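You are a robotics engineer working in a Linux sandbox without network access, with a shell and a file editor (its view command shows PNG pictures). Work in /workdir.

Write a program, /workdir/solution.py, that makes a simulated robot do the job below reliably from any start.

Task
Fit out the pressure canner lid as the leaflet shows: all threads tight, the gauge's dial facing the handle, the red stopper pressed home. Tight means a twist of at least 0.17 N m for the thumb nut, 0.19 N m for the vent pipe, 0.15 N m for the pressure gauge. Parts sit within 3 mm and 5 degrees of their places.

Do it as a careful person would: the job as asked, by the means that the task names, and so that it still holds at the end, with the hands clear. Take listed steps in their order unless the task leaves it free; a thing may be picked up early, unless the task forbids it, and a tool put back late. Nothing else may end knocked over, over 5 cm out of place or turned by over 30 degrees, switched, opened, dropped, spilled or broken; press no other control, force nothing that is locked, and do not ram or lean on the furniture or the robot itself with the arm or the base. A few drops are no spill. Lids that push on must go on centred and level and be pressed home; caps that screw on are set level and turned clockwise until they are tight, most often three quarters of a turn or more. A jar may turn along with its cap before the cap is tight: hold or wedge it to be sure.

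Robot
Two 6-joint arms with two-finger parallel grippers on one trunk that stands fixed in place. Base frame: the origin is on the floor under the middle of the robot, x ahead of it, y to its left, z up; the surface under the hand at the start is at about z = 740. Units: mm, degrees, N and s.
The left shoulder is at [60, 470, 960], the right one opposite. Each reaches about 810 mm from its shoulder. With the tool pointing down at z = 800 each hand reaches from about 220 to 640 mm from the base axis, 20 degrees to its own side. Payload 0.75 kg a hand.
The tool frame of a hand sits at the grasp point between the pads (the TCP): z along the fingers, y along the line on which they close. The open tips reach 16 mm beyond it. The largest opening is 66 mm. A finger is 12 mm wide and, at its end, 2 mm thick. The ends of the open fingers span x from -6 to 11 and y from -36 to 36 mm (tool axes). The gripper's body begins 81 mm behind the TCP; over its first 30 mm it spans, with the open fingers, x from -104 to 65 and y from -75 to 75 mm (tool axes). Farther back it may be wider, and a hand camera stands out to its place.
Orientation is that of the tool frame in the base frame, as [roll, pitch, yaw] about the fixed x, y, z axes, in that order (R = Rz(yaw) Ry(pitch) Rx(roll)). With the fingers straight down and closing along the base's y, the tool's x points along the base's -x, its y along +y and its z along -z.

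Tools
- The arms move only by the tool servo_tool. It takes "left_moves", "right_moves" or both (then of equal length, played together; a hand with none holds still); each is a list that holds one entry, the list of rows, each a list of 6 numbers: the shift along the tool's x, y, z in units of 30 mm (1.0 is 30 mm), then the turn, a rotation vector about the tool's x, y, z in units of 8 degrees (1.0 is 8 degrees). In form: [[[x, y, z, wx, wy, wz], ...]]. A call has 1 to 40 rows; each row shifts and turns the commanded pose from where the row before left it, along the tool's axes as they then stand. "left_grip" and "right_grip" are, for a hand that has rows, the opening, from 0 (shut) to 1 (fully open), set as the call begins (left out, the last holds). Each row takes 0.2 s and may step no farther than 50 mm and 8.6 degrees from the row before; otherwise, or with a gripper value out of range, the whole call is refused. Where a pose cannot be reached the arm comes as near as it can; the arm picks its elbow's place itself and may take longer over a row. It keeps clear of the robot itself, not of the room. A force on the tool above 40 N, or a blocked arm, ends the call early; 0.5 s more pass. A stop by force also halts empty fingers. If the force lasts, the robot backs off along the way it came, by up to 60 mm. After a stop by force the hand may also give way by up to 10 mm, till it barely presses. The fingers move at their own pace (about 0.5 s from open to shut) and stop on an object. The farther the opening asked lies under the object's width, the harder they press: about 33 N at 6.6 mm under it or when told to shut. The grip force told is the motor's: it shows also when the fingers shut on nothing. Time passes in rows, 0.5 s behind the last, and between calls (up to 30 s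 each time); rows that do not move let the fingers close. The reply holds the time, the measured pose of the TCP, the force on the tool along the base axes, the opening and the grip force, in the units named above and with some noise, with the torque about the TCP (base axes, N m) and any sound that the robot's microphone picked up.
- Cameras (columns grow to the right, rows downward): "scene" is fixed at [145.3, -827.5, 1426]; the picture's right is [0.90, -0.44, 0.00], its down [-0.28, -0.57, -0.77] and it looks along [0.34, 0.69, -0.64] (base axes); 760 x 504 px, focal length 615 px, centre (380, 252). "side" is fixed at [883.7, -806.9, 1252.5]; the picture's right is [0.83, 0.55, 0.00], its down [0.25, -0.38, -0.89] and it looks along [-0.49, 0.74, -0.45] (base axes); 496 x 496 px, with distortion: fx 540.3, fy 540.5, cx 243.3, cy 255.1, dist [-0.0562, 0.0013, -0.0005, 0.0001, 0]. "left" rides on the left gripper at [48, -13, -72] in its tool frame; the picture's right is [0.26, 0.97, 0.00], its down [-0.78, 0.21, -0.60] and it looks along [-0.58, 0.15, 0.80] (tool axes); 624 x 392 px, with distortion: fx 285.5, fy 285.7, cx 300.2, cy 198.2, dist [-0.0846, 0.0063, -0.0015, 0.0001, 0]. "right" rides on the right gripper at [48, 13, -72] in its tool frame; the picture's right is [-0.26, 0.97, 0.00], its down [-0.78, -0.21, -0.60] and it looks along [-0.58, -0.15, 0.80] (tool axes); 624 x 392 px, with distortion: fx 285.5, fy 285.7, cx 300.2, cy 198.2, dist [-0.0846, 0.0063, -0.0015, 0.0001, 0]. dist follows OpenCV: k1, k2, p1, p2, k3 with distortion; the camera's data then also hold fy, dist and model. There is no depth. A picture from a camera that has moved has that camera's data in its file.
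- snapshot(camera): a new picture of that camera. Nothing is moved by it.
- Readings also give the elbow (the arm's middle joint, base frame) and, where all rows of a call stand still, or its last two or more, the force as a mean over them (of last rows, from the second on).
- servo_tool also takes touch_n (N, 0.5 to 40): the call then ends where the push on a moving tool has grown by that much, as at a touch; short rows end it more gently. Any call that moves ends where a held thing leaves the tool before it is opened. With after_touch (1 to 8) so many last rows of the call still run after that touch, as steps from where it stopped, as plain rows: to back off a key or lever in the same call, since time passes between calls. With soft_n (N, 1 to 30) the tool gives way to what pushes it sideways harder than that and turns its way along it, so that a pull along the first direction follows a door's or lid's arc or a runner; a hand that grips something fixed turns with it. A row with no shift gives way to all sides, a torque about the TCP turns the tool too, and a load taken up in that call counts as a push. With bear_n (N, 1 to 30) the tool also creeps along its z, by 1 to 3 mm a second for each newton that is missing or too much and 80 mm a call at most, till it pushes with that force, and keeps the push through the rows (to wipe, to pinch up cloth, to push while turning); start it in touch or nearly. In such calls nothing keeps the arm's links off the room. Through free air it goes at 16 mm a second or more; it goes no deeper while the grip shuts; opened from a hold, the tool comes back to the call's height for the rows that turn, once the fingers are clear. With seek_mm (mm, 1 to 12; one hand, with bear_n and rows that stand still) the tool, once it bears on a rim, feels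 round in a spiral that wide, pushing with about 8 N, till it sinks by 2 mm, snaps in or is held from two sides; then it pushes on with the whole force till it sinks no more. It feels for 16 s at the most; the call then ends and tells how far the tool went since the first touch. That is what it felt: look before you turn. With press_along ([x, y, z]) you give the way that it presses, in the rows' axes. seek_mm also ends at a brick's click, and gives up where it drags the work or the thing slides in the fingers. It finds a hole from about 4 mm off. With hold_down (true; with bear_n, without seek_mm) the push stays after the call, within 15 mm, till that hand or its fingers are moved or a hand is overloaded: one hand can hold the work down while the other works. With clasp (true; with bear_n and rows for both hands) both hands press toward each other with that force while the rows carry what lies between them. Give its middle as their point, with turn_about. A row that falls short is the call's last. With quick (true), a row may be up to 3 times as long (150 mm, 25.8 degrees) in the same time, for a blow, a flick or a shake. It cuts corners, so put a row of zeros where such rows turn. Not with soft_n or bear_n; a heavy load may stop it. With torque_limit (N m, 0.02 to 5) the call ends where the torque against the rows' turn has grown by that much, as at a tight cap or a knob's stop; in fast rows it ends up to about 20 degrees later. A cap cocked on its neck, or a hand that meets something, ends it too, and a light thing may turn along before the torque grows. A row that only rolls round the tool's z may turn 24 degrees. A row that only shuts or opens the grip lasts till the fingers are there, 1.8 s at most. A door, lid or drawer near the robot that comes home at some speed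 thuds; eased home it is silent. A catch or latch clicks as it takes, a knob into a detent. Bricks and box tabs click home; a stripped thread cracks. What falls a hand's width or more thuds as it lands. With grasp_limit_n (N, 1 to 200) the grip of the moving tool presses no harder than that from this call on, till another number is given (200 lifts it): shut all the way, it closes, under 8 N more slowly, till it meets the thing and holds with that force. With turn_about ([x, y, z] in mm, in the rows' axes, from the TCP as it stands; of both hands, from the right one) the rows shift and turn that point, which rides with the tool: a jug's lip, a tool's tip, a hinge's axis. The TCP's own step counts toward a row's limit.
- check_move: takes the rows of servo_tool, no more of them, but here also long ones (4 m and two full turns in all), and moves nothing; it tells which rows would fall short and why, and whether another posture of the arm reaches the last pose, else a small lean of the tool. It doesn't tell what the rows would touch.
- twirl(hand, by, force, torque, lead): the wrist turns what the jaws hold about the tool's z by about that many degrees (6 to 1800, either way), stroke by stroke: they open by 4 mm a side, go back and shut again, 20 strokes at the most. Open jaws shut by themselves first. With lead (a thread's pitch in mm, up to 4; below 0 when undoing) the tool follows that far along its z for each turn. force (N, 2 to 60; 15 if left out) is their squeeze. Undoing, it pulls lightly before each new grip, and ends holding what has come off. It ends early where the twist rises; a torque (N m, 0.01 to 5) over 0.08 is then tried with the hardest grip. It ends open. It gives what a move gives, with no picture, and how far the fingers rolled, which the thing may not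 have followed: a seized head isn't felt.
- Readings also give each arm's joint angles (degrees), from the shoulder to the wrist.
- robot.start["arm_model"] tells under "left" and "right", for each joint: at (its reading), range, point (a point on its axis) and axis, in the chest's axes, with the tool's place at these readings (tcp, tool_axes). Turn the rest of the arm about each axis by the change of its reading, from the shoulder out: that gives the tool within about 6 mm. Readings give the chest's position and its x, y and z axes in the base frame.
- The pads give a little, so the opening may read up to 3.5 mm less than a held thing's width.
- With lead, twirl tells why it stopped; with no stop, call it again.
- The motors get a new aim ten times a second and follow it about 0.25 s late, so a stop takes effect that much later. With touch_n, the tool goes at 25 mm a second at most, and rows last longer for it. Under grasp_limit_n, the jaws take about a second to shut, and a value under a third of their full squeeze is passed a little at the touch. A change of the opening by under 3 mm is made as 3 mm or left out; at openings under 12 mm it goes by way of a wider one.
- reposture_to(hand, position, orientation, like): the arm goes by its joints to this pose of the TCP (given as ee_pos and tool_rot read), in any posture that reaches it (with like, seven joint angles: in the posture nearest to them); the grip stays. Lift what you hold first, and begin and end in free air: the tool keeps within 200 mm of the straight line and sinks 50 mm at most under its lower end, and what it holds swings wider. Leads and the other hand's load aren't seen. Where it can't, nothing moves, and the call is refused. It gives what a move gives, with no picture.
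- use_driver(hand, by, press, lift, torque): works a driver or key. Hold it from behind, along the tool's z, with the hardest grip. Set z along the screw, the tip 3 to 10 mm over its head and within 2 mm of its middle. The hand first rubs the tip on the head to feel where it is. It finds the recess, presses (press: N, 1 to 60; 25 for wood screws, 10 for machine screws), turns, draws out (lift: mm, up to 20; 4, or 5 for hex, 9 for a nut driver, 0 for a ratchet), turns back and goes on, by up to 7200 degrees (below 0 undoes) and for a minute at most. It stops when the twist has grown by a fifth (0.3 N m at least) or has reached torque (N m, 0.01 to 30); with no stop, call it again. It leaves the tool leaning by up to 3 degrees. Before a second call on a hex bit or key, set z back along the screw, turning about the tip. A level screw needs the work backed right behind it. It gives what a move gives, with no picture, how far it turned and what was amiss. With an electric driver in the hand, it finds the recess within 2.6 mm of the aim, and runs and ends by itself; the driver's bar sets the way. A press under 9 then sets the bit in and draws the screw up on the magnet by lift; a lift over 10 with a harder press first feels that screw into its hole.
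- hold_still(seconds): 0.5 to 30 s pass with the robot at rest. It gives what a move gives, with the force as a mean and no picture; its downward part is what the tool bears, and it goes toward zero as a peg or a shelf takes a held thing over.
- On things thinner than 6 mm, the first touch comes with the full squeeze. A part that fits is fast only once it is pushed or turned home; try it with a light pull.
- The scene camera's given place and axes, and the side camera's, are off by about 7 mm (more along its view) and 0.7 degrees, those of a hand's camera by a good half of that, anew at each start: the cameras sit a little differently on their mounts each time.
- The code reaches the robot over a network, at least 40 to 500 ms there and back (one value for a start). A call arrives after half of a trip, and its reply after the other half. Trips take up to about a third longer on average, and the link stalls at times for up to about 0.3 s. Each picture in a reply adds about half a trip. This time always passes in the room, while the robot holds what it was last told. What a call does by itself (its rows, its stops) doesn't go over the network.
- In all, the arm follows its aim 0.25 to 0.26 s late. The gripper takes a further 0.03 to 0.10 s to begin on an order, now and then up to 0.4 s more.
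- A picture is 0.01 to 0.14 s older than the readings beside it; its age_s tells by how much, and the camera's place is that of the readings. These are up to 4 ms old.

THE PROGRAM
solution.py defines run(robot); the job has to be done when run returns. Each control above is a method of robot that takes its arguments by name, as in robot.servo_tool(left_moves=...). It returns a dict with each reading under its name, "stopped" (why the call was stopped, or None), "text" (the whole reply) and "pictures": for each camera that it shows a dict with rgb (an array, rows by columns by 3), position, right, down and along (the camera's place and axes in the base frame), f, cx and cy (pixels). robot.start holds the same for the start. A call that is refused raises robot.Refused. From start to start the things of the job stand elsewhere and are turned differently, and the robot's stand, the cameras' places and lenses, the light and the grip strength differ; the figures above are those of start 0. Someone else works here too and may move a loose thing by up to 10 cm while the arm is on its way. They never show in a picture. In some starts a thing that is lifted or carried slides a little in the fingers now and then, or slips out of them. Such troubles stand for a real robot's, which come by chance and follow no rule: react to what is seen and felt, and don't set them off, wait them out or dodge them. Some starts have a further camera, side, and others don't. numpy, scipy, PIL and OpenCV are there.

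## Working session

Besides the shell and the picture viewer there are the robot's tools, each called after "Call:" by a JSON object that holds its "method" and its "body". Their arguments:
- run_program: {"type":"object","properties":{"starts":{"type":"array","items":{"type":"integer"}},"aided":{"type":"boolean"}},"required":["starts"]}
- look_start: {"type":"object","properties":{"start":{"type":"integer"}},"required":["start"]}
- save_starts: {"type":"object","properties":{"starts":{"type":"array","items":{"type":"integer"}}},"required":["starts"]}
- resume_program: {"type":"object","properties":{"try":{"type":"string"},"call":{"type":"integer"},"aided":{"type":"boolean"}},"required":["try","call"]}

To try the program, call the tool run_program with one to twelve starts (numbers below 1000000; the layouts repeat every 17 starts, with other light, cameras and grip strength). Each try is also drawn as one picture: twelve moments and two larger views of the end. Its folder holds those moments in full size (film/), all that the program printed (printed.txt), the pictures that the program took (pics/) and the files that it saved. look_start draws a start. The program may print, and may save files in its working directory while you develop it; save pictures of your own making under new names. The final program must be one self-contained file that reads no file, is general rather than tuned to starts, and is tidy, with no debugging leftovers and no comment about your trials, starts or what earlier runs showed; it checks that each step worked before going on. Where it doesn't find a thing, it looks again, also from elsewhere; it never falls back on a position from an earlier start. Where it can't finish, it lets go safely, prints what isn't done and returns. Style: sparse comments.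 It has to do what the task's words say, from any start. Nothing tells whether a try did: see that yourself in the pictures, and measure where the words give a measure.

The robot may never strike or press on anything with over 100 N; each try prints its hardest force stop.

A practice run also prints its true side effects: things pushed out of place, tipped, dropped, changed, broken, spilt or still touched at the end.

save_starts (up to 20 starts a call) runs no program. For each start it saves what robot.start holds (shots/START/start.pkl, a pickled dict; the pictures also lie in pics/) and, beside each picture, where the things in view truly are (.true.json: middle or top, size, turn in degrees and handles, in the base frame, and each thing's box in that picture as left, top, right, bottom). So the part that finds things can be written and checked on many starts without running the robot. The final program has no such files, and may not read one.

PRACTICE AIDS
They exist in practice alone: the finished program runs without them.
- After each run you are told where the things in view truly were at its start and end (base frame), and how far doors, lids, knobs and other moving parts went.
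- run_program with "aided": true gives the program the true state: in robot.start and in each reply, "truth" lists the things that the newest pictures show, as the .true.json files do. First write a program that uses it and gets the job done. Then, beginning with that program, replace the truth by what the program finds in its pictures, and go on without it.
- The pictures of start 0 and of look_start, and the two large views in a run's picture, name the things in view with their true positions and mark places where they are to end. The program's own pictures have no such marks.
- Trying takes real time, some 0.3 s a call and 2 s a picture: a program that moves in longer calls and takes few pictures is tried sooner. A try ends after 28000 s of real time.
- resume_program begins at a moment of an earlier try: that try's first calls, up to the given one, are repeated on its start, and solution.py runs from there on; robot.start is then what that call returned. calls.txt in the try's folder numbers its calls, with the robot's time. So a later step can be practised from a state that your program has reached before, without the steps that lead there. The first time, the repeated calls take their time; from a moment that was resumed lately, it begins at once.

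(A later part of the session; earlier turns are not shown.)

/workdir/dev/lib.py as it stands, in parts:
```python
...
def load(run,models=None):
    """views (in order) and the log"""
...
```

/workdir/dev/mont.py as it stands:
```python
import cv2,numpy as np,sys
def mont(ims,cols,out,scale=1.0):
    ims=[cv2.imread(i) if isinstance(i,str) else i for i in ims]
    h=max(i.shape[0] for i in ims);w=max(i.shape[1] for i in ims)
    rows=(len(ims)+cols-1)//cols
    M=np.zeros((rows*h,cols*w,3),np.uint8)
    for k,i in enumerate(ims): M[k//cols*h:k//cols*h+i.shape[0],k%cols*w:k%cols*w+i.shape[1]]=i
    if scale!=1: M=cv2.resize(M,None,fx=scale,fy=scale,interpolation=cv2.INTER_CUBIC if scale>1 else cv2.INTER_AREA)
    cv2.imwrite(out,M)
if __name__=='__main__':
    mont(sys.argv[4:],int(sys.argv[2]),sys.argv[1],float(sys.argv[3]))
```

```bash
cd /workdir; cat src/f_finder.py src/g_scene.py
```

```text
# ---------------------------------------------------------------- finding things

# Middle and spread of each tone: logarithms of red over green, blue over green and brightness, against a middle grey.
TONES = {'table': ((-0.125, -0.02, -0.1), (0.045, 0.05, 0.35)), 'board': ((0.11, -0.25, 0), (0.08, 0.1, 0.3)),
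         'steel': ((0.015, -0.015, 0.05), (0.04, 0.06, 0.35)), 'dark': ((0.02, -0.04, -1.15), (0.1, 0.11, 0.3)),
         'brass': ((0.23, -1.07, -0.45), (0.14, 0.32, 0.6)), 'blue': ((-0.55, 0.31, -0.25), (0.15, 0.1, 0.5)),
         'red': ((1.2, -0.17, -0.7), (0.3, 0.16, 0.5))}
TONE = {name: k for k, name in enumerate(TONES)}
SLANTS = 8
CORNER, EXTENT, CELL = np.array([150.0, -720.0]), (720, 1440), 3
GRID = np.dstack(np.mgrid[:EXTENT[0]:CELL, :EXTENT[1]:CELL]) + CORNER


def level(z):
    return np.dstack([GRID, np.broadcast_to(z, GRID.shape[:2])])


def log_colour(rgb):
    red, green, blue = np.moveaxis(np.log(rgb.astype(np.float32) + 4), -1, 0)
    return np.stack([red - green, blue - green, (red + green + blue) / 3], -1)


def seen_from_above(view, points):
    pixels, offset = view.project(points), view.eye - points
    return pixels, view.shows(pixels) & (offset[..., 2] > 0.45 * np.linalg.norm(offset, axis=-1))


def middle_grey(views):
    """How a camera renders the lid's grey, which is the commonest hue beside that of the table."""
    colours = []
    for view in views:
        pixels, seen = seen_from_above(view, level(TABLE_Z)[50:200:3, ::3])
        colours.append(log_colour(sample(view.rgb, pixels))[seen])
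    colours = np.vstack(colours)
    counts, reds, blues = np.histogram2d(colours[:, 0], colours[:, 1], 80, [(-0.4, 0.4)] * 2)
    pairs = ndimage.gaussian_filter(counts, 1) * (1 + np.roll(ndimage.gaussian_filter(counts, 3), (12, 2), (0, 1)))
    row, column = np.unravel_index(pairs.argmax(), counts.shape)
    return np.array([reds[row] + 0.005, blues[column] + 0.005, np.median(colours[:, 2])])


def layers(view):
    """Per pixel, from 0 to 255: how likely each tone is, then how clear an edge of each slant is."""
    if view.layers is None:
        colour = log_colour(cv2.GaussianBlur(view.rgb, (0, 0), 0.7)) - view.model.grey
        odds = np.array([np.exp(-0.5 * (((colour - middle) / spread) ** 2).sum(2)) for middle, spread in np.float32([*TONES.values()])])
        edges = []
        for x, y, _ in np.float32([bearing(180 * k / SLANTS) for k in range(SLANTS)]):
            across, along = view.slope_y * x - view.slope_x * y, view.slope_x * x + view.slope_y * y
            energy = (across ** 2 - 3 * along ** 2).sum(2).clip(0)
            edges.append(cv2.GaussianBlur(energy / (energy + 50), (0, 0), 0.8))
        view.layers = np.uint8(255 * np.concatenate([odds / (odds.sum(0) + 0.01), edges]) * (view.clear > 0))
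    return view.layers


def votes(views, z):
    """How much of each tone, and lastly of edges, the views show over each place at these heights."""
    points = level(z)
    total, count = np.zeros((len(TONES) + SLANTS, *GRID.shape[:2]), np.float32), np.zeros(GRID.shape[:2])
    for view in views:
        pixels, seen = seen_from_above(view, points)
        column, row = np.rint(pixels[seen]).astype(int).T
        total[:, seen] += layers(view)[:, row, column]
        count += seen
    return np.concatenate([total[:len(TONES)], total[None, len(TONES):].sum(1)]) / (255 * np.maximum(count, 2))


def disc(radius):
    span = np.arange(-int(radius) - 1, int(radius) + 2)
    return np.float32(np.hypot(span[:, None], span) <= radius)


def oblong(length, width, turn, span):
    steps = np.arange(-(span // CELL), span // CELL + 1) * CELL
    along, across = np.moveaxis(np.dstack(np.meshgrid(steps, steps, indexing='ij')) @ rot(turn * EZ)[:2, :2], -1, 0)
    return np.float32((np.abs(along) < length / 2) & (np.abs(across) < width / 2))


def stand_out(image, inner, outer, rest):
    """The mean of an image over one mask, plus that of another image over the rim that a wider mask adds."""
    rim = outer - np.pad(inner, (len(outer) - len(inner)) // 2)
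    return cv2.filter2D(np.float32(image), -1, inner / inner.sum()) + cv2.filter2D(np.float32(rest), -1, rim / rim.sum())


def match(shape, place, view, shifts):
    """How well a view shows the shape's edges and tones, for each shift of its pose."""
    eye = apply(inverse(place), view.eye)
    points, tangents, outward, owner = outline(shape, eye)
    some = np.linspace(0, len(points) - 1, min(len(points), 70)).astype(int)
    pixels, along, out = (view.project(apply(place, points[some] + 0.1 * step)) for step in (0, tangents[some], outward[some]))
    along = unit(along - pixels)
    normals = along[:, ::-1] * [1, -1]
    normals *= np.sign((normals * (out - pixels)).sum(1, keepdims=True))
    slant = np.rint(np.arctan2(along[:, 1], along[:, 0]) * SLANTS / np.pi).astype(int) % SLANTS
    tone = np.array([TONE.get(solid.tone, -1) for solid in shape])[owner[some]]
    beyond = 2 * (points + outward)[some] - eye
    rim = (tone >= 0) & outward[some].any(1) & ~np.any([solid.hides(eye, beyond) for solid in shape], 0)
    layer = np.r_[len(TONES) + slant, tone[rim], tone[rim]]
    weight = np.r_[np.full(len(some), 1 / len(some)), np.repeat([0.5, -0.5], rim.sum()) / max(rim.sum(), 1)]
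    at = np.vstack([pixels, (pixels - 2 * normals)[rim], (pixels + 2.5 * normals)[rim]])
    middle = apply(place, points.mean(0))
    at = np.rint(at + (view.project(middle + shifts) - view.project(middle))[:, None]).astype(int)
    return layers(view)[layer, at[..., 1].clip(0, view.shape[0] - 1), at[..., 0].clip(0, view.shape[1] - 1)] @ weight / 255


def best_views(views, point, count=5):
    around = point + 14 * np.array([0 * EX, EX, -EX, EY, -EY])
    views = [v for v in views if v.eye[2] > point[2] + 30 and v.shows(v.project(around)).mean() > 0.7]
    return sorted(views, key=lambda v: norm(v.eye - point) ** 2 / (v.eye[2] - point[2]))[:count]


def search(shape, places, views, reach, rise, tipping=0.3, tries=3):
    """The pose near one of the places that fits the views best, and its score (about 1 for a clear find)."""
    if not views:
        return places[0], 0.0
    flat, heights = np.arange(-reach, reach + 1, 2.0), np.arange(-rise, rise + 1, 3.0)
    shifts = np.array(list(itertools.product(flat, flat, heights)))
    scores = np.array([sum(match(shape, place, view, shifts) for view in views) for place in places])
    found = []
    for k in np.argsort(-scores.max(1))[:tries]:
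        start = shifted(places[k], shifts[scores[k].argmax()])
        place, share, _ = fit(shape, start, views, (4, 4, 4, tipping, tipping, 10), REACHES[2 * (tipping < 1):])
        found.append((place, share / 2 + np.mean([match(shape, place, view, np.zeros((1, 3))) for view in views])))
    return max(found, key=lambda f: f[1])


def lightness(view, place, points):
    return log_colour(sample(view.rgb, view.project(apply(place, points))))[:, 2]


def faces(view, place, point, normal):
    """How squarely a view sees a face."""
    point = apply(place, point)
    return max(0.0, unit(view.eye - point) @ place[:3, :3] @ normal - 0.3) * view.shows(view.project(point))


def right_way_round(kind, place, views):
    """Settles what the outline leaves open: the end of a nut that has the hole, the side of a gauge that has the dial."""
    ring = np.array([bearing(angle) for angle in range(0, 360, 20)])
    if kind is NUT:
        other = place @ kind.flip
        doubt = [sum(faces(v, p, 0 * EZ, -EZ) * (lightness(v, p, 1.8 * ring).mean() - np.median(lightness(v, p, 7 * ring)) + 0.35)
                     for v in views) for p in (place, other)]
        return other if doubt[1] < doubt[0] else place
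    if kind in (WASHER, RING) and tilt(place) > 90:
        return place @ kind.flip
    return place


def search_part(kind, point, ground, views):
    """Tries a part in all its attitudes on the ground, with its mark near a point. Leaning has to fit clearly better."""
    def places(tilts):
        return [pose(np.r_[point - (r @ kind.mark)[:2], ground - (kind.points @ r[2]).min()], r) for r in kind.attitudes(tilts)]

    views, reach = best_views(views, np.r_[point, ground + 12]), 8 if kind.patch > 7 else 6
    place, score = max((search(kind.shape, places([rest]), views, reach, 9, 0.1) for rest in kind.rests), key=lambda f: f[1])
    other, rival = search(kind.shape, [place] + places(kind.leans), views, reach, 9, 10, 4)
    if rival > score + 0.04:
        place, score = other, rival
    return right_way_round(kind, place, views), score


def find_lid(views, ground, shape):
    steel, table = ground[TONE['steel']], ground[TONE['table']] + ground[TONE['board']]
    score = stand_out(steel, disc(125 / CELL), disc(160 / CELL), table)
    centre = np.r_[GRID[np.unravel_index(score.argmax(), score.shape)], TABLE_Z]
    views = best_views(views, centre + LID_TOP * EZ, 8)
    if not views:
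        raise Trouble('the lid is not in view')
    centre = fit(LID_BODY, pose(centre), views, (15, 15, 3, 0.3, 0.3, 0.01), (16, 12, 8, 6, 4, 3, 2))[0][:3, 3]
    place, score = search(shape[len(LID_BODY):], pose(centre) @ spun(np.arange(0, 360, 3.0)), views, 2, 3)
    if score < 0.45:
        raise Trouble('the lid is not recognised')
    return fit(shape, upright(place), views, (3, 3, 3, 0.05, 0.05, 2), (4, 3, 2, 2, 1.5))[0]


def find_boards(views, ground):
    headings, boards = np.arange(-90, 90, 3.0), []
    scores = np.array([stand_out(ground[TONE['board']], oblong(300, 220, turn, 216), oblong(340, 260, turn, 216),
                                 ground[TONE['table']]) for turn in headings])
    while scores.max() > 1.1:
        turn, *cell = np.unravel_index(scores.argmax(), scores.shape)
        centre = np.r_[GRID[tuple(cell)], BOARD_Z]
        scores[:, np.linalg.norm(GRID - centre[:2], axis=2) < 200] = 0
        boards.append(fit(BOARD, pose(centre) @ spun(headings[turn]), best_views(views, centre, 8), (6, 6, 3, 0.4, 0.4, 3))[0])
    return boards


def patches(kind, ground, views, free):
    """Places, the likeliest first, where the views agree on a patch of the kind's tone."""
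    scores = []
    for rise in {round((attitude @ kind.mark)[2] - (kind.points @ attitude[2]).min(), -1) for attitude in kind.attitudes(kind.rests)}:
        tones = votes(views, ground + rise + 2)
        image = (tones[TONE[kind.tone]] + 0.5 * tones[-1] * (kind is PIPE)) * free
        if kind is HANDLE:
            scores += [stand_out(image, oblong(138, 20, turn, 99), oblong(170, 50, turn, 99), -image) for turn in range(0, 180, 6)]
        else:
            scores.append(ndimage.gaussian_filter(image, kind.patch / CELL) - ndimage.gaussian_filter(image, 2 * kind.patch / CELL))
    best = np.max(scores, 0) * free
    peaks = np.argwhere((best == ndimage.maximum_filter(best, 7)) & (best > 0.015))
    return sorted(map(tuple, peaks), key=lambda cell: -best[cell])


# ---------------------------------------------------------------- what lies where

class Part:
    """One part: where it is, the arm that holds it, and its pose in that hand or on the lid."""

    def __init__(self, kind):
        self.kind, self.place, self.on_lid = kind, None, None
        self.arm = self.in_hand = self.hand = None

    @property
    def middle(self):
        return apply(self.place, self.kind.middle)


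def raised(heights, shape):
    """A height map of 1 mm cells with these solids on it."""
    heights = heights.copy()
    for solid in shape:
        low, high = (np.clip(c - CORNER, 0, EXTENT).astype(int)
                     for c in (solid.corners[:, :2].min(0), solid.corners[:, :2].max(0) + 2))
        window = np.s_[low[0]:high[0], low[1]:high[1]]
        heights[window] = np.maximum(heights[window], solid.top(*(np.mgrid[window] + CORNER[:, None, None])))
    return heights


def look_up(image, points):
    cells = np.rint(points[..., :2] - CORNER).astype(int).clip(0, np.array(EXTENT) - 1)
    return image[cells[..., 0], cells[..., 1]]


class Scene:
    """The table, the boards, the lid and the parts."""

    def __init__(self):
        self.parts = [Part(kind) for kind in KINDS for _ in range(kind.count)]
        self.lid, self.table, self.ground = None, None, np.full(EXTENT, TABLE_Z + 120, np.float32)

    def place_lid(self, place):
        self.lid = place
        for part in self.parts:
            if part.on_lid is not None:
                part.place = place @ part.on_lid

    def lid_shape(self, without=None):
        """The lid with what is on it, in its own frame."""
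        return LID + [solid for part in self.parts if part.on_lid is not None and part is not without
                      for solid in moved(part.kind.shape, part.on_lid)]

    def loose_shape(self, without=None):
        return [solid for part in self.parts if part.place is not None and part.on_lid is None and not part.arm
                and part is not without for solid in moved(part.kind.shape, part.place)]

    def heights(self, without=None):
        if self.lid is None:
            return self.ground
        return raised(self.ground, moved(self.lid_shape(without), self.lid) + self.loose_shape(without))

    def read(self, views):
        """Finds everything that is neither held nor fitted in a set of views."""
        tones = votes(views, BOARD_Z - 2)
        self.place_lid(find_lid(views, tones, self.lid_shape()))
        boards = find_boards(views, tones)
        self.map_ground(tones, boards)
        for part in self.parts:
            if part.on_lid is None and not part.arm:
                part.place = None
        for kind in KINDS:
            self.find(kind, views)
        for board in boards:
            self.add_fixtures(board, tones)

    def map_ground(self, tones, boards):
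        """The bare table, and the heights of what else stands on it: the white leaflet counts as a ramp."""
        level_z = np.mean([self.lid[2, 3]] + [board[2, 3] + TABLE_Z - BOARD_Z for board in boards])
        self.ground = raised(np.full(EXTENT, level_z, np.float32), [s for board in boards for s in moved(BOARD, board)])
        covered = raised(self.ground, moved(LID_BODY, self.lid))[::CELL, ::CELL] > level_z + 1
        known = ndimage.binary_opening((tones[TONE['table']] > 0.45) | ndimage.binary_dilation(covered, iterations=3), disc(3))
        known = ndimage.binary_propagation(covered, mask=known)
        hull = cv2.fillConvexPoly(np.zeros(known.shape, np.uint8), cv2.convexHull(np.argwhere(known)[:, ::-1].astype(np.int32)), 1)
        strange = ndimage.binary_opening(~known & (np.maximum.accumulate(known, 0) > 0), disc(12))
        white = strange & (ndimage.uniform_filter(tones[TONE['steel']], 9) > 0.4)
        white = ndimage.binary_opening(white, disc(12))
        run = np.cumsum(strange & (np.maximum.accumulate(white, 0) > 0), 0) * CELL
        extra = np.maximum(1.45 * run + 15 * (run > 0), 65 * strange)
        self.ground = self.ground + np.kron(extra, np.ones((CELL, CELL))).astype(np.float32)
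        self.table = (hull > 0) & ~strange

    def add_fixtures(self, board, tones):
        washers = np.array([p.place[:3, 3] for p in self.parts if p.kind is WASHER and p.place is not None] + [0 * EZ])
        ways = [board, board @ spun(180.0)]
        racks = [way for way in ways if np.linalg.norm(apply(way, WASHER_STANDS)[:, None] - washers, axis=2).min() < 6]
        plain = np.kron(tones[TONE['board']], np.ones((CELL, CELL)))
        pegs = min((moved(PEG, way) for way in ways), key=lambda peg: look_up(plain, edge_points(peg)).mean())
        self.ground = raised(self.ground, moved(WASHER_RACK, racks[0]) if racks else pegs)

    def find(self, kind, views, near=None):
        """Looks for the missing parts of a kind, anywhere or only near a point."""
        missing = [part for part in self.parts if part.kind is kind and part.place is None]
        if not missing:
            return
        ground = raised(self.ground, moved(LID_BODY, self.lid))[::CELL, ::CELL]
        others = moved(self.lid_shape()[len(LID_BODY):], self.lid) + self.loose_shape()
        free = ndimage.binary_dilation(self.table, iterations=5) & (raised(0 * self.ground, others)[::CELL, ::CELL] == 0)
        if near is not None:
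            free &= np.linalg.norm(GRID - near[:2], axis=2) < 130
        finds = []
        for cell in patches(kind, ground, views, free)[:14 if kind is PIPE else 6]:
            place, score = search_part(kind, GRID[cell], ground[cell], views)
            if score > 0.85 * kind.sure and gap(others, apply(place, [kind.middle, kind.mark])) > 0:
                finds.append((score, place))
            finds = [f for f in finds if not any(g[0] > f[0] and norm(apply(f[1] - g[1], kind.middle)) < 16 for g in finds)]
            if sum(score > kind.sure for score, _ in finds) >= len(missing):
                break
        for part, (score, place) in zip(missing, sorted(finds, key=lambda f: -f[0])):
            part.place = place
            note('found', kind.name, score, part.middle, tilt(place))
```

```bash
cd /workdir; cat src/h_plan.py dev/rec.py dev/e14.py dev/mk.sh dev/aims.py dev/show.py dev/ed.py dev/n.sh
```

```text
# ---------------------------------------------------------------- choosing grasps

PAD = 1.5
BODY = [block((-108, 70), (-80, 80), (-115, -76), spacing=14), block((32, 66), (-30, 30), (-80, -57), spacing=10),
        rod(50, -250, -115, sides=8, spacing=30)]
PALM = np.array(list(itertools.product(range(-95, 60, 15), range(-60, 61, 15), [-76])))
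PASSING, SET_DOWN, LID_MOVE = 6.0, 5.0, 6.0


@functools.lru_cache(None)
class Hand:
    """The room that a hand takes while it opens from a width."""

    def __init__(self, width):
        self.width, self.opening = width, min(width + 12, FULL_OPENING)
        self.shape = fingers(width, self.opening - width) + BODY
        self.points = np.vstack([edge_points(self.shape), PALM])

    def gap_to(self, other, tools):
        """The gap to another hand, for each of its poses in this hand's frame."""
        return np.minimum(gap(self.shape, apply(tools, other.points[::2])), gap(other.shape, apply(inverse(tools), self.points[::2])))


class Relief:
    """Tells how much room there is over a height map."""

    def __init__(self, heights):
        self.tight, self.loose = (cv2.dilate(np.float32(heights), np.uint8(disc(r))) for r in (1.5, 5.5))
        self.wide = cv2.dilate(self.loose, np.ones((21, 21), np.uint8))

    def room(self, tools, points, margin='loose'):
        points = apply(tools, points)
        return (points[..., 2] - look_up(getattr(self, margin), points)).min(-1)

    def cost(self, tools, points):
        tight, loose = self.room(tools, points, 'tight'), self.room(tools, points)
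        return np.where(tight < -0.7, np.inf, 0.5 * (2 - tight).clip(0) + 0.2 * (1 - loose).clip(0, 10))


class Grasp:
    """A way to hold a part, but for its spin about the part's axis."""

    def __init__(self, hold, rank, lean, depth):
        self.middle, closing, width = hold
        self.hand, self.lean, self.screws = Hand(width), abs(lean), rank == 0 and lean == 0
        self.tool = pose(self.middle, pointing_down(heading(closing) - 90, lean)) @ pose([-PAD, 0, -depth])
        self.cost = 0.3 * rank + 0.3 * (depth - 10.5)


@functools.lru_cache(None)
def grasps(kind):
    every = [Grasp(hold, rank, lean, depth) for rank, hold in enumerate(kind.holds)
             for lean in range(-180, 180, 15) for depth in (10.5, 13.5)]
    return [g for g in every if gap(Hand(g.hand.width + 2).shape, apply(inverse(g.tool), kind.points)) > -0.3]


def passing_costs(kind, tool, hand):
    """For a hand that holds a part at this tool pose: the cost of each grasp of the other hand, and its pose."""
    quarters = kind.spins[::6] if kind.round else kind.spins
    if kind.round:
        quarters = spun(heading(tool[:3, 1]) - 90) @ quarters
    costs, poses = [], []
    for grasp in grasps(kind):
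        tools, cost = quarters @ grasp.tool, np.full(len(quarters), np.inf)
        apart = tools[:, :3, 2] @ tool[:3, 2] < 0.3
        if apart.any():
            room = hand.gap_to(grasp.hand, inverse(tool) @ tools[apart])
            cost[apart] = np.where(room < 1.5, np.inf, PASSING + grasp.cost + 8 / room.clip(1, 12))
        costs.append(cost.min())
        poses.append(tools[cost.argmin()])
    return np.array(costs), poses


@functools.lru_cache(None)
def passing_table(kind):
    return np.array([passing_costs(kind, grasp.tool, grasp.hand)[0] for grasp in grasps(kind)])


def passed_on(kind, costs, times):
    """The least cost of each grasp of each arm, where the part may be taken anew so many times:
    from the other hand or, a nut, after it has been stood on something."""
    stands = np.array([0 if kind is NUT and grasp.lean <= 45 else np.inf for grasp in grasps(kind)])
    for _ in range(times):
        stood = SET_DOWN + stands + min((own + stands).min() for own in costs.values())
        costs = {arm: np.min([own, stood, (passing_table(kind) + other).min(1)], 0)
                 for (arm, own), other in zip(costs.items(), reversed(costs.values()))}
    return costs


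def reach_costs(arm, tools):
    """What speaks against each pose: lean, and the joints' ends, there and a little higher."""
    lean = np.degrees(np.arccos((-tools[..., 2, 2]).clip(-1, 1)))
    cost, some = np.full(lean.shape, np.inf), lean < 58
    if some.any():
        cost[some] = 2 * (arm.model.strain(tools[some]) + arm.model.strain(shifted(tools[some], 40 * EZ))) + (lean[some] / 30) ** 2
    return cost


def pose_costs(arm, tools, hand, relief):
    """The same, with the things in the way."""
    cost = reach_costs(arm, tools)
    some = np.isfinite(cost)
    if some.any():
        cost[some] += relief.cost(tools[some], hand.points)
    return cost


def level_frame(kind, place):
    """The pose of a part, a round one spun so that its y axis is level."""
    return pose(place[:3, 3], frame_along(place[:3, 2], EZ if tilt(place) % 180 > 3 else EX)) if kind.round else place


def pick_options(arm, part, relief):
    """For each grasp: its least cost, and the tool's pose. The handle may be taken a little askew."""
    place, costs, poses = level_frame(part.kind, part.place), [], []
    banks = np.array([0, 6, -6, 12, -12, 17, -17] if part.kind is HANDLE else [0])
    for grasp in grasps(part.kind):
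        askew = pose(grasp.middle, rot(np.outer(banks, EY))) @ pose(-np.array(grasp.middle))
        tools = place @ part.kind.spins[:, None] @ askew @ grasp.tool
        cost = pose_costs(arm, tools, grasp.hand, relief) + grasp.cost + np.abs(banks) / 3
        costs.append(cost.min())
        poses.append(tools.reshape(-1, 4, 4)[cost.argmin()])
    return np.array(costs), poses


def delivery_costs(arms, kind, goals, threaded, relief):
    """For each grasp of each arm, the cost of bringing a part to the best of its goals."""
    return {arm: np.array([pose_costs(arm, goals @ g.tool, g.hand, relief).min() if g.screws or not threaded else np.inf
                           for g in grasps(kind)]) for arm in arms}


def meeting(part, taker, taken, hands, lid, relief):
    """The pose of a held part at which the other arm can best take it; `taken` is that tool's pose on the part."""
    giver, given = part.arm, inverse(part.in_hand)
    turns = np.array(list(itertools.product((0, -25, 25), (0, -25, 25), range(0, 360, 20))), float)
    ways = (rot(turns[:, :1] * EZ) @ rot(turns[:, 1:2] * EX) @ frame_along(giver.side * EY) @ rot(turns[:, 2:] * EZ)
            @ frame_along(taken[:3, 2] - given[:3, 2]).T)
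    spots = np.array([[max(lid[0, 3] + ahead, 380), lid[1, 3] / 2, z] for ahead in (0, -50) for z in (860, 890, 920, 950, 990)])
    places = (pose(spots[:, None], ways) @ pose(-part.kind.middle)).reshape(-1, 4, 4)
    cost = places[:, 2, 3] / 60 + 2 * (places @ taken @ taker.model.mount())[:, 2, 2].clip(-0.3)
    for arm, grip, hand in zip((giver, taker), (given, taken), hands):
        for back in (0, 90):
            tools = places @ grip @ pose(-back * EZ)
            cost += 2 * arm.model.strain(tools)
            some = np.isfinite(cost)
            cost[some] += np.where(relief.room(tools[some], hand.points[::3]) < 20, np.inf, 0)
    return places[cost.argmin()] if np.isfinite(cost.min()) else None


def viewpoint(arms, point, relief, earlier, far=False):
    """An arm and a tool pose from which to see a point well, and from another side than the earlier views."""
    turns = np.array([pointing_down(facing, lean) for facing in range(0, 360, 20) for lean in (0, 18, 36)])
    spots = np.array([[-8, 0, 60], [-25, 0, 90], [-70, 0, 110], [-130, 0, 150]])[2 * far:]
    tools = (pose(point, turns)[:, None] @ pose(-spots)).reshape(-1, 4, 4)
    costs = []
    for arm in arms:
        sight = (tools @ arm.model.mount())[:, :3, 3] - point
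        line = point + unit(sight)[:, None] * np.arange(28, 130, 3)[:, None]
        cost = (2 * arm.model.strain(tools) + np.linalg.norm(sight, axis=1) / 40 + 8 * np.abs(unit(sight)[:, 2] - 0.78)
                + np.abs(arm.chain.solve(tools) - arm.q).max(1) / 150 + 5 * (line[..., 2] < look_up(relief.loose, line)).any(1))
        for view in earlier:
            cost += 12 * (unit(sight) @ unit(view.eye - point) - 0.6).clip(0) + 1.5 * (view.model is not arm.model)
        costs.append(np.where(relief.room(tools, Hand(FULL_OPENING).points[::2]) < 15, np.inf, cost))
    if not np.isfinite(np.min(costs)):
        raise Trouble('no camera can get a look there')
    which, best = np.unravel_index(np.argmin(costs), np.shape(costs))
    return arms[which], tools[best]


import pickle, time, traceback
class Rec:
    def __init__(s, robot):
        s.r=robot; s.start=robot.start; s.Refused=robot.Refused; s.log=[]; s.n=0; s.notes=[]; s.clock=0; s.lines=[]; s.kept=[]
    def __getattr__(s, name):
        def f(**k):
            s.n+=1
            r=getattr(s.r,name)(**k)
            d={a:b for a,b in r.items() if a not in('pictures',)}
            d['pictures']={c:{a:b for a,b in p.items() if a!='rgb'} for c,p in r.get('pictures',{}).items()}
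            s.log.append((name,k,d)); s.lastreply=r; s.clock=r.get('clock',s.clock)
            if r.get('stopped') or sounds(r): note('!!',r.get('stopped'),sounds(r))
            return r
        return f
    def save(s):
        pickle.dump(dict(log=s.log,notes=s.notes,kept=s.kept,start={a:b for a,b in s.start.items() if a!='pictures'}),open('log.pkl','wb'))
        open('notes.txt','w').write('\n'.join(s.lines)+'\n')
REC=None
def fmt(x):
    if isinstance(x,(float,np.floating)): return '%.2f'%x
    if isinstance(x,np.ndarray): return '['+' '.join('%.1f'%v for v in x.ravel())+']'
    return str(x)
def note(*a):
    t=' '.join(map(fmt,a))
    if REC is None: print(t)
    else: REC.lines.append('#%d %.0fs %s'%(REC.n,REC.clock,t))
def keep(view,shape,place):
    if REC is not None: REC.kept.append((REC.n,view.project(apply(place,outline(shape,apply(inverse(place),view.eye))[0])).astype(np.float32),place,view.camera))
def sounds(reply):
    return ''.join(l for l in reply['text'].split('\n') if 'sound' in l.lower() or 'heard' in l.lower())
def stash(b,tag):
    """state for resuming"""
    robots=[a.robot for a in b.arms]; replies=[a.reply for a in b.arms]
    st=dict(arms=[dict(values=a.model.values,off=a.model.camera_offset,grey=a.model.grey,band=a.friction.band.copy(),aim=a.aim.copy(),parked=a.parked) for a in b.arms],
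            lid=b.scene.lid,parts=[(p.place,p.on_lid,p.arm and p.arm.hand,p.in_hand,p.hand and p.hand.width) for p in b.scene.parts],home=getattr(b,'home',None))
    if not any(n[1]=='ground' for n in REC.notes): REC.notes.append((REC.n,'ground',b.scene.ground.astype(np.float16),b.scene.table))
    REC.notes.append((REC.n,'state',tag,st)); note('== state',tag)
np.set_printoptions(precision=2,suppress=True,linewidth=220)
def run(robot):
    global REC
    r=REC=Rec(robot); t=time.time()
    try: experiment(r)
    except Exception: note(traceback.format_exc()); print(traceback.format_exc()[-700:])
    finally: r.save(); print('calls',r.n,'clock %.0f real %.0f cpu %.0f'%(r.clock,time.time()-t,time.process_time()))
def experiment(r):
    b=Job(r); b.survey(); stash(b,'read'); bad=0
    while len(b.done)<len(SITES) and bad<4:
        try: b.step()
        except Trouble as e:
            note('TROUBLE',e); print(len(b.done),e); bad+=1; b.recover()
    print('done',len(b.done))
    if not near_enough(b.scene.lid,b.home,35,20): b.move_lid(b.home,20,12)
    for a in b.arms: b.park(a)
#!/bin/bash
cd /workdir; cat src/*.py dev/rec.py "$@" > solution.py; python3 -c "import ast;ast.parse(open('solution.py').read())"
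exec(open('/workdir/dev/lib.py').read())
def aims(run):
    L=pickle.load(open(glob.glob('/workdir/runs/'+run.replace('_','_start'))[0]+'/log.pkl','rb')); C={h:Chain(h) for h in HANDS}; cmd={}; out=[]
    for n,(name,k,d) in enumerate(L['log']):
        if name=='reposture_to': h=k['hand']; cmd[h]=pose(k['position'],rpy(k['orientation'])); rows=[]
        elif name=='servo_tool':
            h='left' if 'left_moves' in k else 'right'; rows=k[h+'_moves'][0]
            if h not in cmd: continue
            for r in rows: cmd[h]=cmd[h]@pose(np.array(r[:3])*30,rot(np.array(r[3:])*8))
        else: continue
        T=pose(d[h+'_ee_pos'],rpy(d[h+'_tool_rot']))
        out.append(dict(n=n+1,h=h,rows=len(rows),aim=C[h].solve(cmd[h]),q=C[h].solve(T),cmd=cmd[h],T=T,d=d,F=np.array(d[h+'_ft_force']),w=d[h+'_grip_width']))
    return out
if __name__=='__main__':
    np.set_printoptions(precision=2,floatmode='fixed'); last={}
    for o in aims(sys.argv[1]):
        if int(sys.argv[2])<=o['n']<=int(sys.argv[3]):
            p=last.get(o['h'],o); f=lambda v,d=1:' '.join('%*.*f'%(4+d,d,x) for x in v)
            print(o['n'],o['h'][0],'%2d'%o['rows'],f(o['T'][:3,3]),'| q',f(o['q'],0),'| dq',f((o['q']-p['q']).clip(-9.9,9.9)[:5]),'| lag',f(o['aim']-o['q'],2),'| F',f(o['F'],0),' '.join(l for l in o['d']['text'].split('\n') if not l.startswith(('left_','right_','chest','clock','left joints','right joints')))[:150])
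        last[o['h']]=o
# show.py run cols scale call[:half] ...   pictures with the kept overlays; half = crop about the overlay
import sys,glob,pickle,cv2,numpy as np,os
sys.path.insert(0,'/workdir/dev')
from mont import mont
run=sys.argv[1]; cols=int(sys.argv[2]); size=int(sys.argv[3]); ims=[]; cache={}
for a in sys.argv[4:]:
    if '_' in a: run=a; continue
    d=glob.glob('/workdir/runs/'+run.replace('_','_start'))[0]
    if d not in cache: cache[d]=pickle.load(open(d+'/log.pkl','rb'))
    L=cache[d]; shots=[n+1 for n,l in enumerate(L['log']) for c in l[2]['pictures']]
    pngs=[f for f in sorted(glob.glob(d+'/pics/*.png'),key=lambda f:int(os.path.basename(f).split('_')[0])) if not os.path.basename(f).startswith('000')]
    mode=a[-1] if a[-1] in 'cdnm' else ''; n=int(a.rstrip('cdnm')); k=max(i for i,s in enumerate(shots) if s<=n); n=shots[k]
    im=cv2.imread(pngs[k]); K=[x[1] for x in L['kept'] if x[0]==n]
    if mode in('c','d','m') and K:
        u=K[0]; c=(u.min(0)+u.max(0))/2; h=max((u.max(0)-u.min(0)).max()*(0.8 if mode!='d' else 1.6),40); s=size/(2*h); w=hh=size
    else: c=np.array([312,196.]); s=size/624; w,hh=size,int(392*s)
    M=np.array([[-s,0,w/2+s*c[0]],[0,-s,hh/2+s*c[1]]]); im=cv2.warpAffine(im,M,(w,hh),flags=cv2.INTER_CUBIC)
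    if mode not in('n','m'):
        for u,col in zip(K,[(255,0,255),(0,255,0),(0,200,255)]*3):
            for x in u@M[:,:2].T+M[:,2]:
                if np.abs(x).max()<5000: cv2.circle(im,tuple(np.round(x*8).astype(int).tolist()),5,col,-1,cv2.LINE_AA,3)
    cv2.putText(im,run+' #%d'%n,(3,14),0,0.5,(0,0,255),1,cv2.LINE_AA); ims.append(im)
mont(ims,cols,'/workdir/v/a.png')
import re
def sub(f,a,b):
    f='/workdir/src/'+[x for x in __import__('os').listdir('/workdir/src') if x.startswith(f)][0]
    s=open(f).read(); assert s.count(a)==1,(f,s.count(a),a); open(f,'w').write(s.replace(a,b))
def between(f,a,b,new):
    """replaces from a up to (not including) b; b None = to the end"""
    f='/workdir/src/'+[x for x in __import__('os').listdir('/workdir/src') if x.startswith(f)][0]
    s=open(f).read(); assert s.count(a)==1,(f,s.count(a),a); i=s.index(a); j=len(s) if b is None else s.index(b,i+1); open(f,'w').write(s[:i]+new+s[j:])
#!/bin/bash
# n.sh run_start pattern [width]
f=/workdir/runs/${1/_/_start}/notes.txt
grep -E "${2:-.}" $f | grep -vE ' travel | == state' | sed -E 's/ [0-9]+s / /; s/(stroke [0-9.]+ [0-9.]+ [^ ]+ ).*(( [^ ]+){5})$/\1..\2/' | cut -c1-${3:-200}
```

View /workdir/start0/pics/000_scene.png

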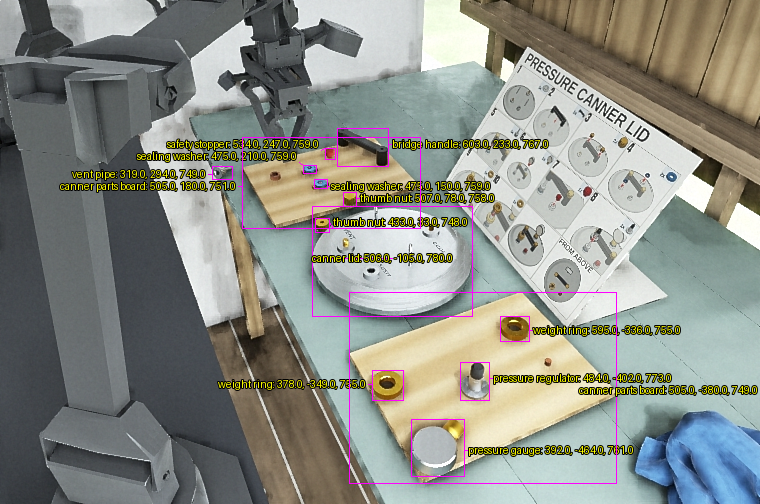

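```bash
cd /workdir; ls runs | tail -12; cat dev/lib.py; cat > dev/txt.py <<'E'
import sys,glob,pickle,re
for d in sorted(sum([glob.glob('/workdir/runs/%s_*'%a) for a in sys.argv[1:]],[])):
    try: L=pickle.load(open(d+'/log.pkl','rb'))
    except Exception as e: continue
    for n,(name,k,r) in enumerate(L['log']):
        t=[l for l in r['text'].split('\n') if l and not l.startswith(('left_','right_','chest','clock','left joints','right joints'))]
        t=' '.join(t)
        if t and name!='snapshot': print(d[-11:],n+1,name,t[:260])
E
python3 dev/txt.py 017 018 | awk '{k=$4" "$5" "$6" "$7" "$8; c[k]++; if(c[k]<=6) print}' | cut -c1-330 | head -50
```

```text
014_start9
015_start13
015_start14
015_start15
015_start16
015_start7
016_start7
017_start7
018_start1
018_start13
018_start15
018_start7
import glob,sys,pickle,time,os
sys.path.insert(0,'/workdir/dev')
from mont import mont
exec(compile(''.join(open(f).read() for f in sorted(glob.glob('/workdir/src/*.py'))),'/tmp/all.py','exec'))
open('/tmp/all.py','w').write(''.join(open(f).read() for f in sorted(glob.glob('/workdir/src/*.py'))))
def note(*a): pass
def keep(*a): pass
np.set_printoptions(precision=2,suppress=True,linewidth=220)
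def rpy(a): return Rotation.from_euler('xyz',a,degrees=True).as_matrix()
def load(run,models=None):
    """views (in order) and the log"""
    if not run.startswith('runs/'): run=glob.glob('/workdir/runs/%s*'%run)[0]
    L=pickle.load(open(run+'/log.pkl','rb'))
    pngs=[f for f in sorted(glob.glob(run+'/pics/*.png'),key=lambda f:int(os.path.basename(f).split('_')[0])) if not os.path.basename(f).startswith('000')]
    models=models or {h:ArmModel(h) for h in HANDS}
    V=[];last=L['start'];k=0
    for n,(name,kw,d) in enumerate(L['log']):
        if 'left_ee_pos' in d: last=d
        for c,p in d['pictures'].items():
            f=pngs[k];k+=1; assert c in f
            if c in HANDS:
                p=dict(p,rgb=cv2.imread(f)[...,::-1].copy()); v=View(p,models[c],last[c+'_grip_width']); v.call=n+1; v.file=f; v.truth=d.get('truth'); V.append(v)
    return V,L,models
def load5():
    V,L,mod=load('005'); c=pickle.load(open('/workdir/dev/cal_7.pkl','rb'))
    for h in HANDS: mod[h].values=c[h].copy()
    for v in V: v.update()
    return V,L,mod
def tri(obs):
    rays=np.array([v.rays([p])[0] for v,p in obs]);eyes=np.array([v.eye for v,p in obs])
    A=np.eye(3)-rays[:,:,None]*rays[:,None]; x=np.linalg.solve(A.sum(0),np.einsum('nij,nj->i',A,eyes))
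    return x,np.array([norm(v.project(x)-p) for v,p in obs])
def crop(v,p,half,size=300,lines=(),up=True):
    """magnified crop about the 3D point p, half = half width in mm"""
    c=v.project(p); d=(np.asarray(p)-v.eye)@v.camera[:3,2]; h=half*285/max(d,1); s=size/(2*h)
    M=np.array([[s,0,size/2-s*c[0]],[0,s,size/2-s*c[1]]])
    if up: M=np.array([[-1,0,size-1],[0,-1,size-1]])@np.vstack([M,[0,0,1]])
    im=cv2.warpAffine(v.rgb[...,::-1],M,(size,size),flags=cv2.INTER_CUBIC)
    for pts,col in lines:
        if len(pts)==0: continue
        u=(v.project(pts) if np.shape(pts)[-1]==3 else np.asarray(pts))@M[:,:2].T+M[:,2]
        for x in u.reshape(-1,2):
            if np.abs(x).max()<5000: cv2.circle(im,tuple(np.round(x*8).astype(int).tolist()),6,col,-1,cv2.LINE_AA,3)
    return im
def label(im,t): cv2.putText(im,str(t),(3,14),0,0.5,(0,0,255),1,cv2.LINE_AA); return im
def measure(build,p,T,views,reaches=(5,4,3,2,2,1.5,1.5),spread=(5,5,5,5,5,.01),out=None,half=30,centre=(0,0,0),pw=0.3,size=300):
    from scipy.spatial import cKDTree
    p=np.array(p,float); T0=T.copy()
    def edges(p,T):
        sh=build(p)
        for v in views:
            P,t,o,own=outline(sh,apply(inverse(T),v.eye)); P=apply(T,P); u=v.project(P)
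            yield v,u,unit((v.project(P+0.1*t@T[:3,:3].T)-u)[:,::-1]*[1,-1])
    mv=lambda T,x: pose(T[:3,3]+x[:3],rot(x[3:6])@T[:3,:3])
    for reach in reaches:
        obs=[];idx=[]
        for v,u,n in edges(p,T):
            ok=v.shows(u); u=u[ok];n=n[ok]
            if len(u)<3: obs.append(np.zeros((0,2))); continue
            st=np.arange(-reach,reach+.01,0.1); S=edge_strength(v,u,n,st); b=(S*np.exp(-(st/reach/2)**2)).argmax(1); g=(S.max(1)>5)&(b>0)&(b<len(st)-1)
            obs.append((u+st[b][:,None]*n)[g])
        def res(x):
            o=[]
            for (v,u,n),ob in zip(edges(p+x[6:],mv(T,x)),obs):
                j=cKDTree(u).query(ob)[1]; o.append(((ob-u[j])*n[j]).sum(1))
            return np.concatenate(o)
        x=np.zeros(6+len(p)); r=res(x); J=np.array([(res(x+0.02*e)-r)/0.02 for e in np.eye(len(x))]).T
        w=1/(1+(r/(reach/2))**2)**2*(np.abs(J).max(1)<8)
        Pr=np.diag(np.r_[1/np.square(spread),np.full(len(p),pw)])
        dr=np.r_[T[:3,3]-T0[:3,3],rotvec(T[:3,:3]@T0[:3,:3].T),np.zeros(len(p))]
        x=-np.linalg.solve(J.T@(w[:,None]*J)+Pr,J.T@(w*r)+Pr@dr); p=p+x[6:]; T=mv(T,x)
    print('med %.2f'%np.median(np.abs(r)),'p',p,'at',T[:3,3],'z',T[:3,2],'x',T[:3,0])
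    return p,T,[crop(v,apply(T,centre),half,size,[(u,(255,0,255))]) for v,u,n in edges(p,T)]
import json
def layout(s):
    T={}
    for f in glob.glob(f'/workdir/shots/{s}/pics/*.true.json'):
        for t in json.load(open(f))['things']: T[(t['name'],tuple(t['centre']))]=t
    return [T[k] for k in sorted(T)]
def plot(series,w=900,h=240,title='',dots=True):
    im=np.full((h,w,3),255,np.uint8); X=np.concatenate([s[0] for s in series]);Y=np.concatenate([s[1] for s in series])
    x0,x1,y0,y1=X.min(),X.max(),Y.min(),Y.max(); px=lambda x,y:np.c_[30+(x-x0)/(x1-x0+1e-9)*(w-40),h-10-(y-y0)/(y1-y0+1e-9)*(h-20)].round().astype(np.int32)
    st=10**np.floor(np.log10((y1-y0)/2+1e-9)); st*=5 if (y1-y0)/st>12 else 1
    for g in np.arange(np.ceil(y0/st),y1/st)*st:
        p=px(np.array([x0,x1]),np.array([g,g])); cv2.line(im,tuple(p[0].tolist()),tuple(p[1].tolist()),(225,225,225)); cv2.putText(im,'%g'%round(g,4),(0,int(p[0][1])),0,.33,(0,0,0))
    for (x,y),c in zip(series,[(200,0,0),(0,0,220),(0,150,0),(0,150,200),(150,0,150),(0,0,0)]*9):
        p=px(np.array(x),np.array(y)); cv2.polylines(im,[p],False,c,1,cv2.LINE_AA)
        if dots:
            for q in p: cv2.circle(im,tuple(q.tolist()),2,c,-1)
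    cv2.putText(im,title,(40,12),0,.45,(0,0,0)); return im
def survey(s):
    V,L,mod=load(glob.glob('/workdir/runs/01[45]_start%d'%s)[0][9:]); V=[v for k,v in enumerate(V) if k%14 not in(0,4)]
    c=pickle.load(open('/workdir/dev/data/cal%d.pkl'%s,'rb'))
    for h in HANDS: mod[h].values=c['cal'][h].copy(); mod[h].camera_offset=c['off'][h]
    for v in V: v.update(); mask_fingers(v,5)
    for h in HANDS: mod[h].grey=middle_grey([v for v in V if v.model.hand==h])
    return V,L,mod,c['P']
KIND={'bridge handle':'handle','pressure gauge':'gauge','pressure regulator':'regulator','safety stopper':'stopper','sealing washer':'washer','thumb nut':'nut','vent pipe':'pipe','weight ring':'ring'}
K=dict(handle=HANDLE,gauge=GAUGE,regulator=REGULATOR,stopper=STOPPER,washer=WASHER,nut=NUT,pipe=PIPE,ring=RING); SHAPES={k:v.shape for k,v in K.items()}
HEIGHT={k:max(s.corners[:,2].max() for s in sh) for k,sh in SHAPES.items()}
/018_start1 312 servo_tool left hand out of reach, approached as far as the arm can: row 13 (row 13: the arm would meet the robot's body; short by 15.0 mm and 2.0 degrees)
/018_start1 314 servo_tool left hand out of reach, approached as far as the arm can: row 3 (row 3: the arm would meet the robot's body; short by 5.0 mm and 0.0 degrees)
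/018_start1 613 servo_tool left hand out of reach, approached as far as the arm can: row 20 (row 20: the arm would meet the robot's body; short by 40.0 mm and 6.0 degrees)
/018_start1 623 servo_tool left hand out of reach, approached as far as the arm can: row 5 (row 5: the arm would meet the robot's body; short by 6.0 mm and 1.0 degrees)
```

```bash
cd /workdir; python3 dev/aims.py 018_1 309 316 | cut -c1-200; python3 dev/aims.py 018_1 610 625 | cut -c1-200; python3 dev/aims.py 018_13 300 322 | cut -c1-200
```

```text
309 l  1 369.3 299.2 765.2 | q   26   24  122   10   33  -70 | dq  -0.1   0.0   0.0   0.6  -0.1 | lag   0.08  -0.21  -0.51  -0.14   0.09   0.14 | F   -5    3    3 
310 l  8 381.1 292.8 818.9 | q   26   15  121    9   37  -69 | dq   0.0  -8.5  -0.4  -0.8   4.2 | lag  -0.06  -1.38  -0.82   0.02   0.27  -0.03 | F    2   -1   -6 
312 l 14 266.3  18.7 790.2 | q   74   51   66  -22   79  -50 | dq   9.9   9.9  -9.9  -9.9   9.9 | lag   0.15   1.20  -0.98  -0.16   0.60   0.04 | F   -4   13    4 left hand out of reach, approached as
314 l  6 267.4  17.2 790.1 | q   74   51   66  -23   78  -50 | dq  -0.0  -0.0   0.0  -0.2  -0.5 | lag   0.47   4.32  -2.02  -0.78   0.37   1.11 | F   -3   10    4 left hand out of reach, approached as
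315 l 17 269.5  14.6 789.3 | q   74   51   66  -23   78  -49 | dq  -0.1   0.1  -0.1  -0.2  -0.8 | lag   0.57   5.42  -2.33  -0.87   0.51   1.20 | F   -4   14    3 
316 l  1 269.5  14.5 789.4 | q   74   51   66  -23   78  -49 | dq   0.0  -0.0   0.0  -0.0  -0.0 | lag   0.56   5.44  -2.35  -0.84   0.54   1.28 | F   -1    2    1 
611 l 13 400.8 209.3 808.0 | q   32   38   85   13   74 -154 | dq   5.7   9.9  -9.9  -9.9   9.9 | lag   0.89   2.86  -0.06  -3.06  -1.99   2.32 | F   -5    3    2 
613 l 21 341.0 204.4 816.1 | q   60   18  135  -94   34  -32 | dq   9.9  -9.9   9.9  -9.9  -9.9 | lag   1.17  10.73  -0.74  -1.31   2.14   2.18 | F    3   -6   -4 left hand out of reach, approached as
615 l  7 355.0 200.5 810.5 | q   58   21  133  -98   34  -29 | dq  -1.8   2.3  -1.8  -4.1  -0.4 | lag   0.79  11.44  -1.54  -0.82   2.69   1.06 | F   -2    4    3 
616 l  3 356.8 201.1 810.5 | q   58   21  132  -97   34  -31 | dq  -0.2   0.1  -0.5   1.4   0.1 | lag   0.96  11.48  -1.28  -1.46   2.85   1.74 | F   -3    6    4 
617 l  3 357.1 200.7 810.2 | q   58   21  132  -97   34  -30 | dq   0.0   0.1  -0.0  -0.3   0.1 | lag   1.10  11.49  -1.30  -0.92   2.95   1.50 | F   -1    3    4 
618 l 13 366.0 199.5 799.3 | q   57   24  131 -100   34  -28 | dq  -1.3   2.7  -1.5  -2.9  -0.4 | lag   0.82  10.97  -1.09  -1.10   3.13   1.34 | F   -3    6    4 
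619 l  3 363.0 204.8 797.4 | q   57   23  132 -100   34  -28 | dq  -0.0  -0.2   0.9   0.2   0.1 | lag   0.89  11.16  -0.77  -0.51   3.02   0.83 | F    2   -2    4 
620 l  3 364.6 203.0 798.3 | q   57   23  131  -99   34  -29 | dq   0.0   0.1  -0.6   0.8   0.2 | lag   0.85  11.17  -1.38  -1.13   3.03   1.17 | F   -3    6    4 
621 l  1 364.2 202.0 798.3 | q   57   23  131  -98   34  -29 | dq   0.1   0.0  -0.1   0.3  -0.1 | lag   0.73  11.15  -1.25  -1.45   3.09   1.33 | F   -3    4    5 
622 l  1 364.2 201.9 798.8 | q   57   24  131  -98   34  -29 | dq   0.2   0.0  -0.0   0.0   0.4 | lag   0.56  11.11  -1.23  -1.48   2.70   1.26 | F   -2    5    4 
623 l  5 341.7 204.3 826.6 | q   61   17  134  -91   35  -34 | dq   3.4  -6.8   3.5   7.0   1.3 | lag   1.40  12.08  -0.27  -0.99   2.74   1.89 | F    2   -1    2 left hand out of reach, approached as
624 l  1 341.5 204.6 826.3 | q   61   17  134  -91   36  -34 | dq   0.0   0.0   0.0   0.1   0.1 | lag   1.36  12.04  -0.28  -1.08   2.66   1.90 | F    1    0    3 
625 l  2 344.3 188.0 863.6 | q   60   10  134  -92   32  -35 | dq  -0.8  -6.5  -0.0  -0.2  -3.7 | lag   1.75  10.79  -0.65  -1.67   2.90   2.86 | F   -1   -2   -6 
300 l 12 264.0 255.4 812.0 | q   56    6  139  -31   29   83 | dq   2.4  -9.9   9.9  -9.9  -9.9 | lag   0.20  -0.23  -0.99   0.65   0.14  -0.58 | F    5   -7   -6 
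302 l 14 290.8 249.7 797.5 | q   43   15  127    3   38  -50 | dq  -9.9   8.7  -9.9   9.9   9.5 | lag  -0.01   0.49  -1.73   0.57   0.67   0.09 | F   -7    5    1 
304 l  3 289.9 251.1 778.8 | q   42   18  128    3   35  -49 | dq  -0.1   3.0   0.6   0.3  -3.4 | lag   0.54   0.59  -1.00   0.30   0.26   0.56 | F    3   -1    4 
305 l  2 289.5 251.0 778.8 | q   43   18  128    3   35  -49 | dq   0.0   0.0  -0.0   0.1   0.1 | lag   0.52  -0.62  -1.50  -0.01   0.44   0.64 | F    1   -1   -7 
306 l  3 289.8 250.8 767.3 | q   43   20  128    3   33  -49 | dq   0.1   2.0   0.1  -0.2  -2.2 | lag   0.40   0.64  -0.96   0.19   0.15   0.51 | F    1   -0    7 
307 l  1 290.3 251.1 767.3 | q   43   20  128    3   32  -49 | dq  -0.1  -0.0   0.0  -0.1  -0.1 | lag   0.46   0.65  -0.98   0.31   0.23   0.46 | F    1    2    7 
308 l  8 300.1 241.6 818.7 | q   42   11  127    3   38  -50 | dq  -0.1  -8.7  -0.8   0.2   5.1 | lag   0.18  -0.59  -1.51   0.21   0.17   0.50 | F   -0   -1   -7 
310 l 23 395.1   7.2 865.8 | q   53   53   42    3   85  111 | dq   9.9   9.9  -9.9   0.3   9.9 | lag   0.11   1.51  -4.64   0.14   1.69   0.56 | F   -7    9    0 
311 l  2 398.1   7.3 861.6 | q   53   53   43    3   84  111 | dq  -0.2   0.2   0.3  -0.0  -1.0 | lag  -0.03   1.81  -4.55   0.06   2.06   0.64 | F    2   -2    3 
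313 l  4 397.3   6.6 842.7 | q   53   55   43    3   83  111 | dq   0.2   1.7   0.4  -0.4  -1.4 | lag   0.20   1.52  -4.54  -0.04   1.64   0.64 | F  -12   17   -1 
314 l  2 397.7   6.0 842.8 | q   53   55   43    3   83  111 | dq  -0.0  -0.0   0.0   0.0  -0.2 | lag   0.21   1.76  -4.59  -0.24   1.98   0.31 | F    2   -2    2 
315 l  2 397.6   6.1 842.3 | q   53   55   43    3   83  111 | dq   0.1   0.1  -0.1  -0.3   0.1 | lag   0.11   1.80  -4.63   0.04   2.13   0.68 | F    0   -0    2 
316 l  2 396.5   7.4 839.3 | q   53   55   43    3   83  111 | dq  -0.0   0.2   0.3   0.1   0.1 | lag  -0.17   1.74  -5.03   0.13   2.25   0.26 | F  -12   16   -0 
317 l  2 396.3   7.7 839.3 | q   53   55   43    3   83  111 | dq  -0.0   0.1  -0.2   0.1   0.3 | lag   0.03   1.70  -4.96  -0.12   2.14   0.24 | F  -12   15   -1 
318 l  3 397.2   7.5 838.4 | q   53   55   43    3   83  112 | dq   0.0   0.0   0.1  -0.3  -0.4 | lag  -0.03   1.80  -4.96   0.16   2.27   0.19 | F   -6    9    1 
319 l  3 397.4   7.5 837.5 | q   53   56   43    3   83  111 | dq  -0.0   0.5  -0.8   0.0   0.6 | lag  -0.17   1.42  -3.88   0.22   1.24   0.05 | F   -4    4    4 
320 l  2 399.3   6.0 834.8 | q   53   56   43    3   82  111 | dq  -0.1   0.0   0.5   0.0  -1.2 | lag   0.07   1.53  -4.09   0.20   1.55   0.21 | F    0    0    2 
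321 l  1 399.4   6.1 833.7 | q   53   56   43    2   82  111 | dq   0.0   0.1   0.0  -0.1  -0.1 | lag   0.19   1.57  -3.86   0.32   1.45   0.18 | F   -9   14    2 
322 l  2 399.7   5.9 833.6 | q   53   56   43    2   82   97 | dq  -0.0   0.2  -0.3   0.0   0.2 | lag   0.20   1.40  -3.55   0.31   1.28  -0.21 | F    2   -2    5 
```

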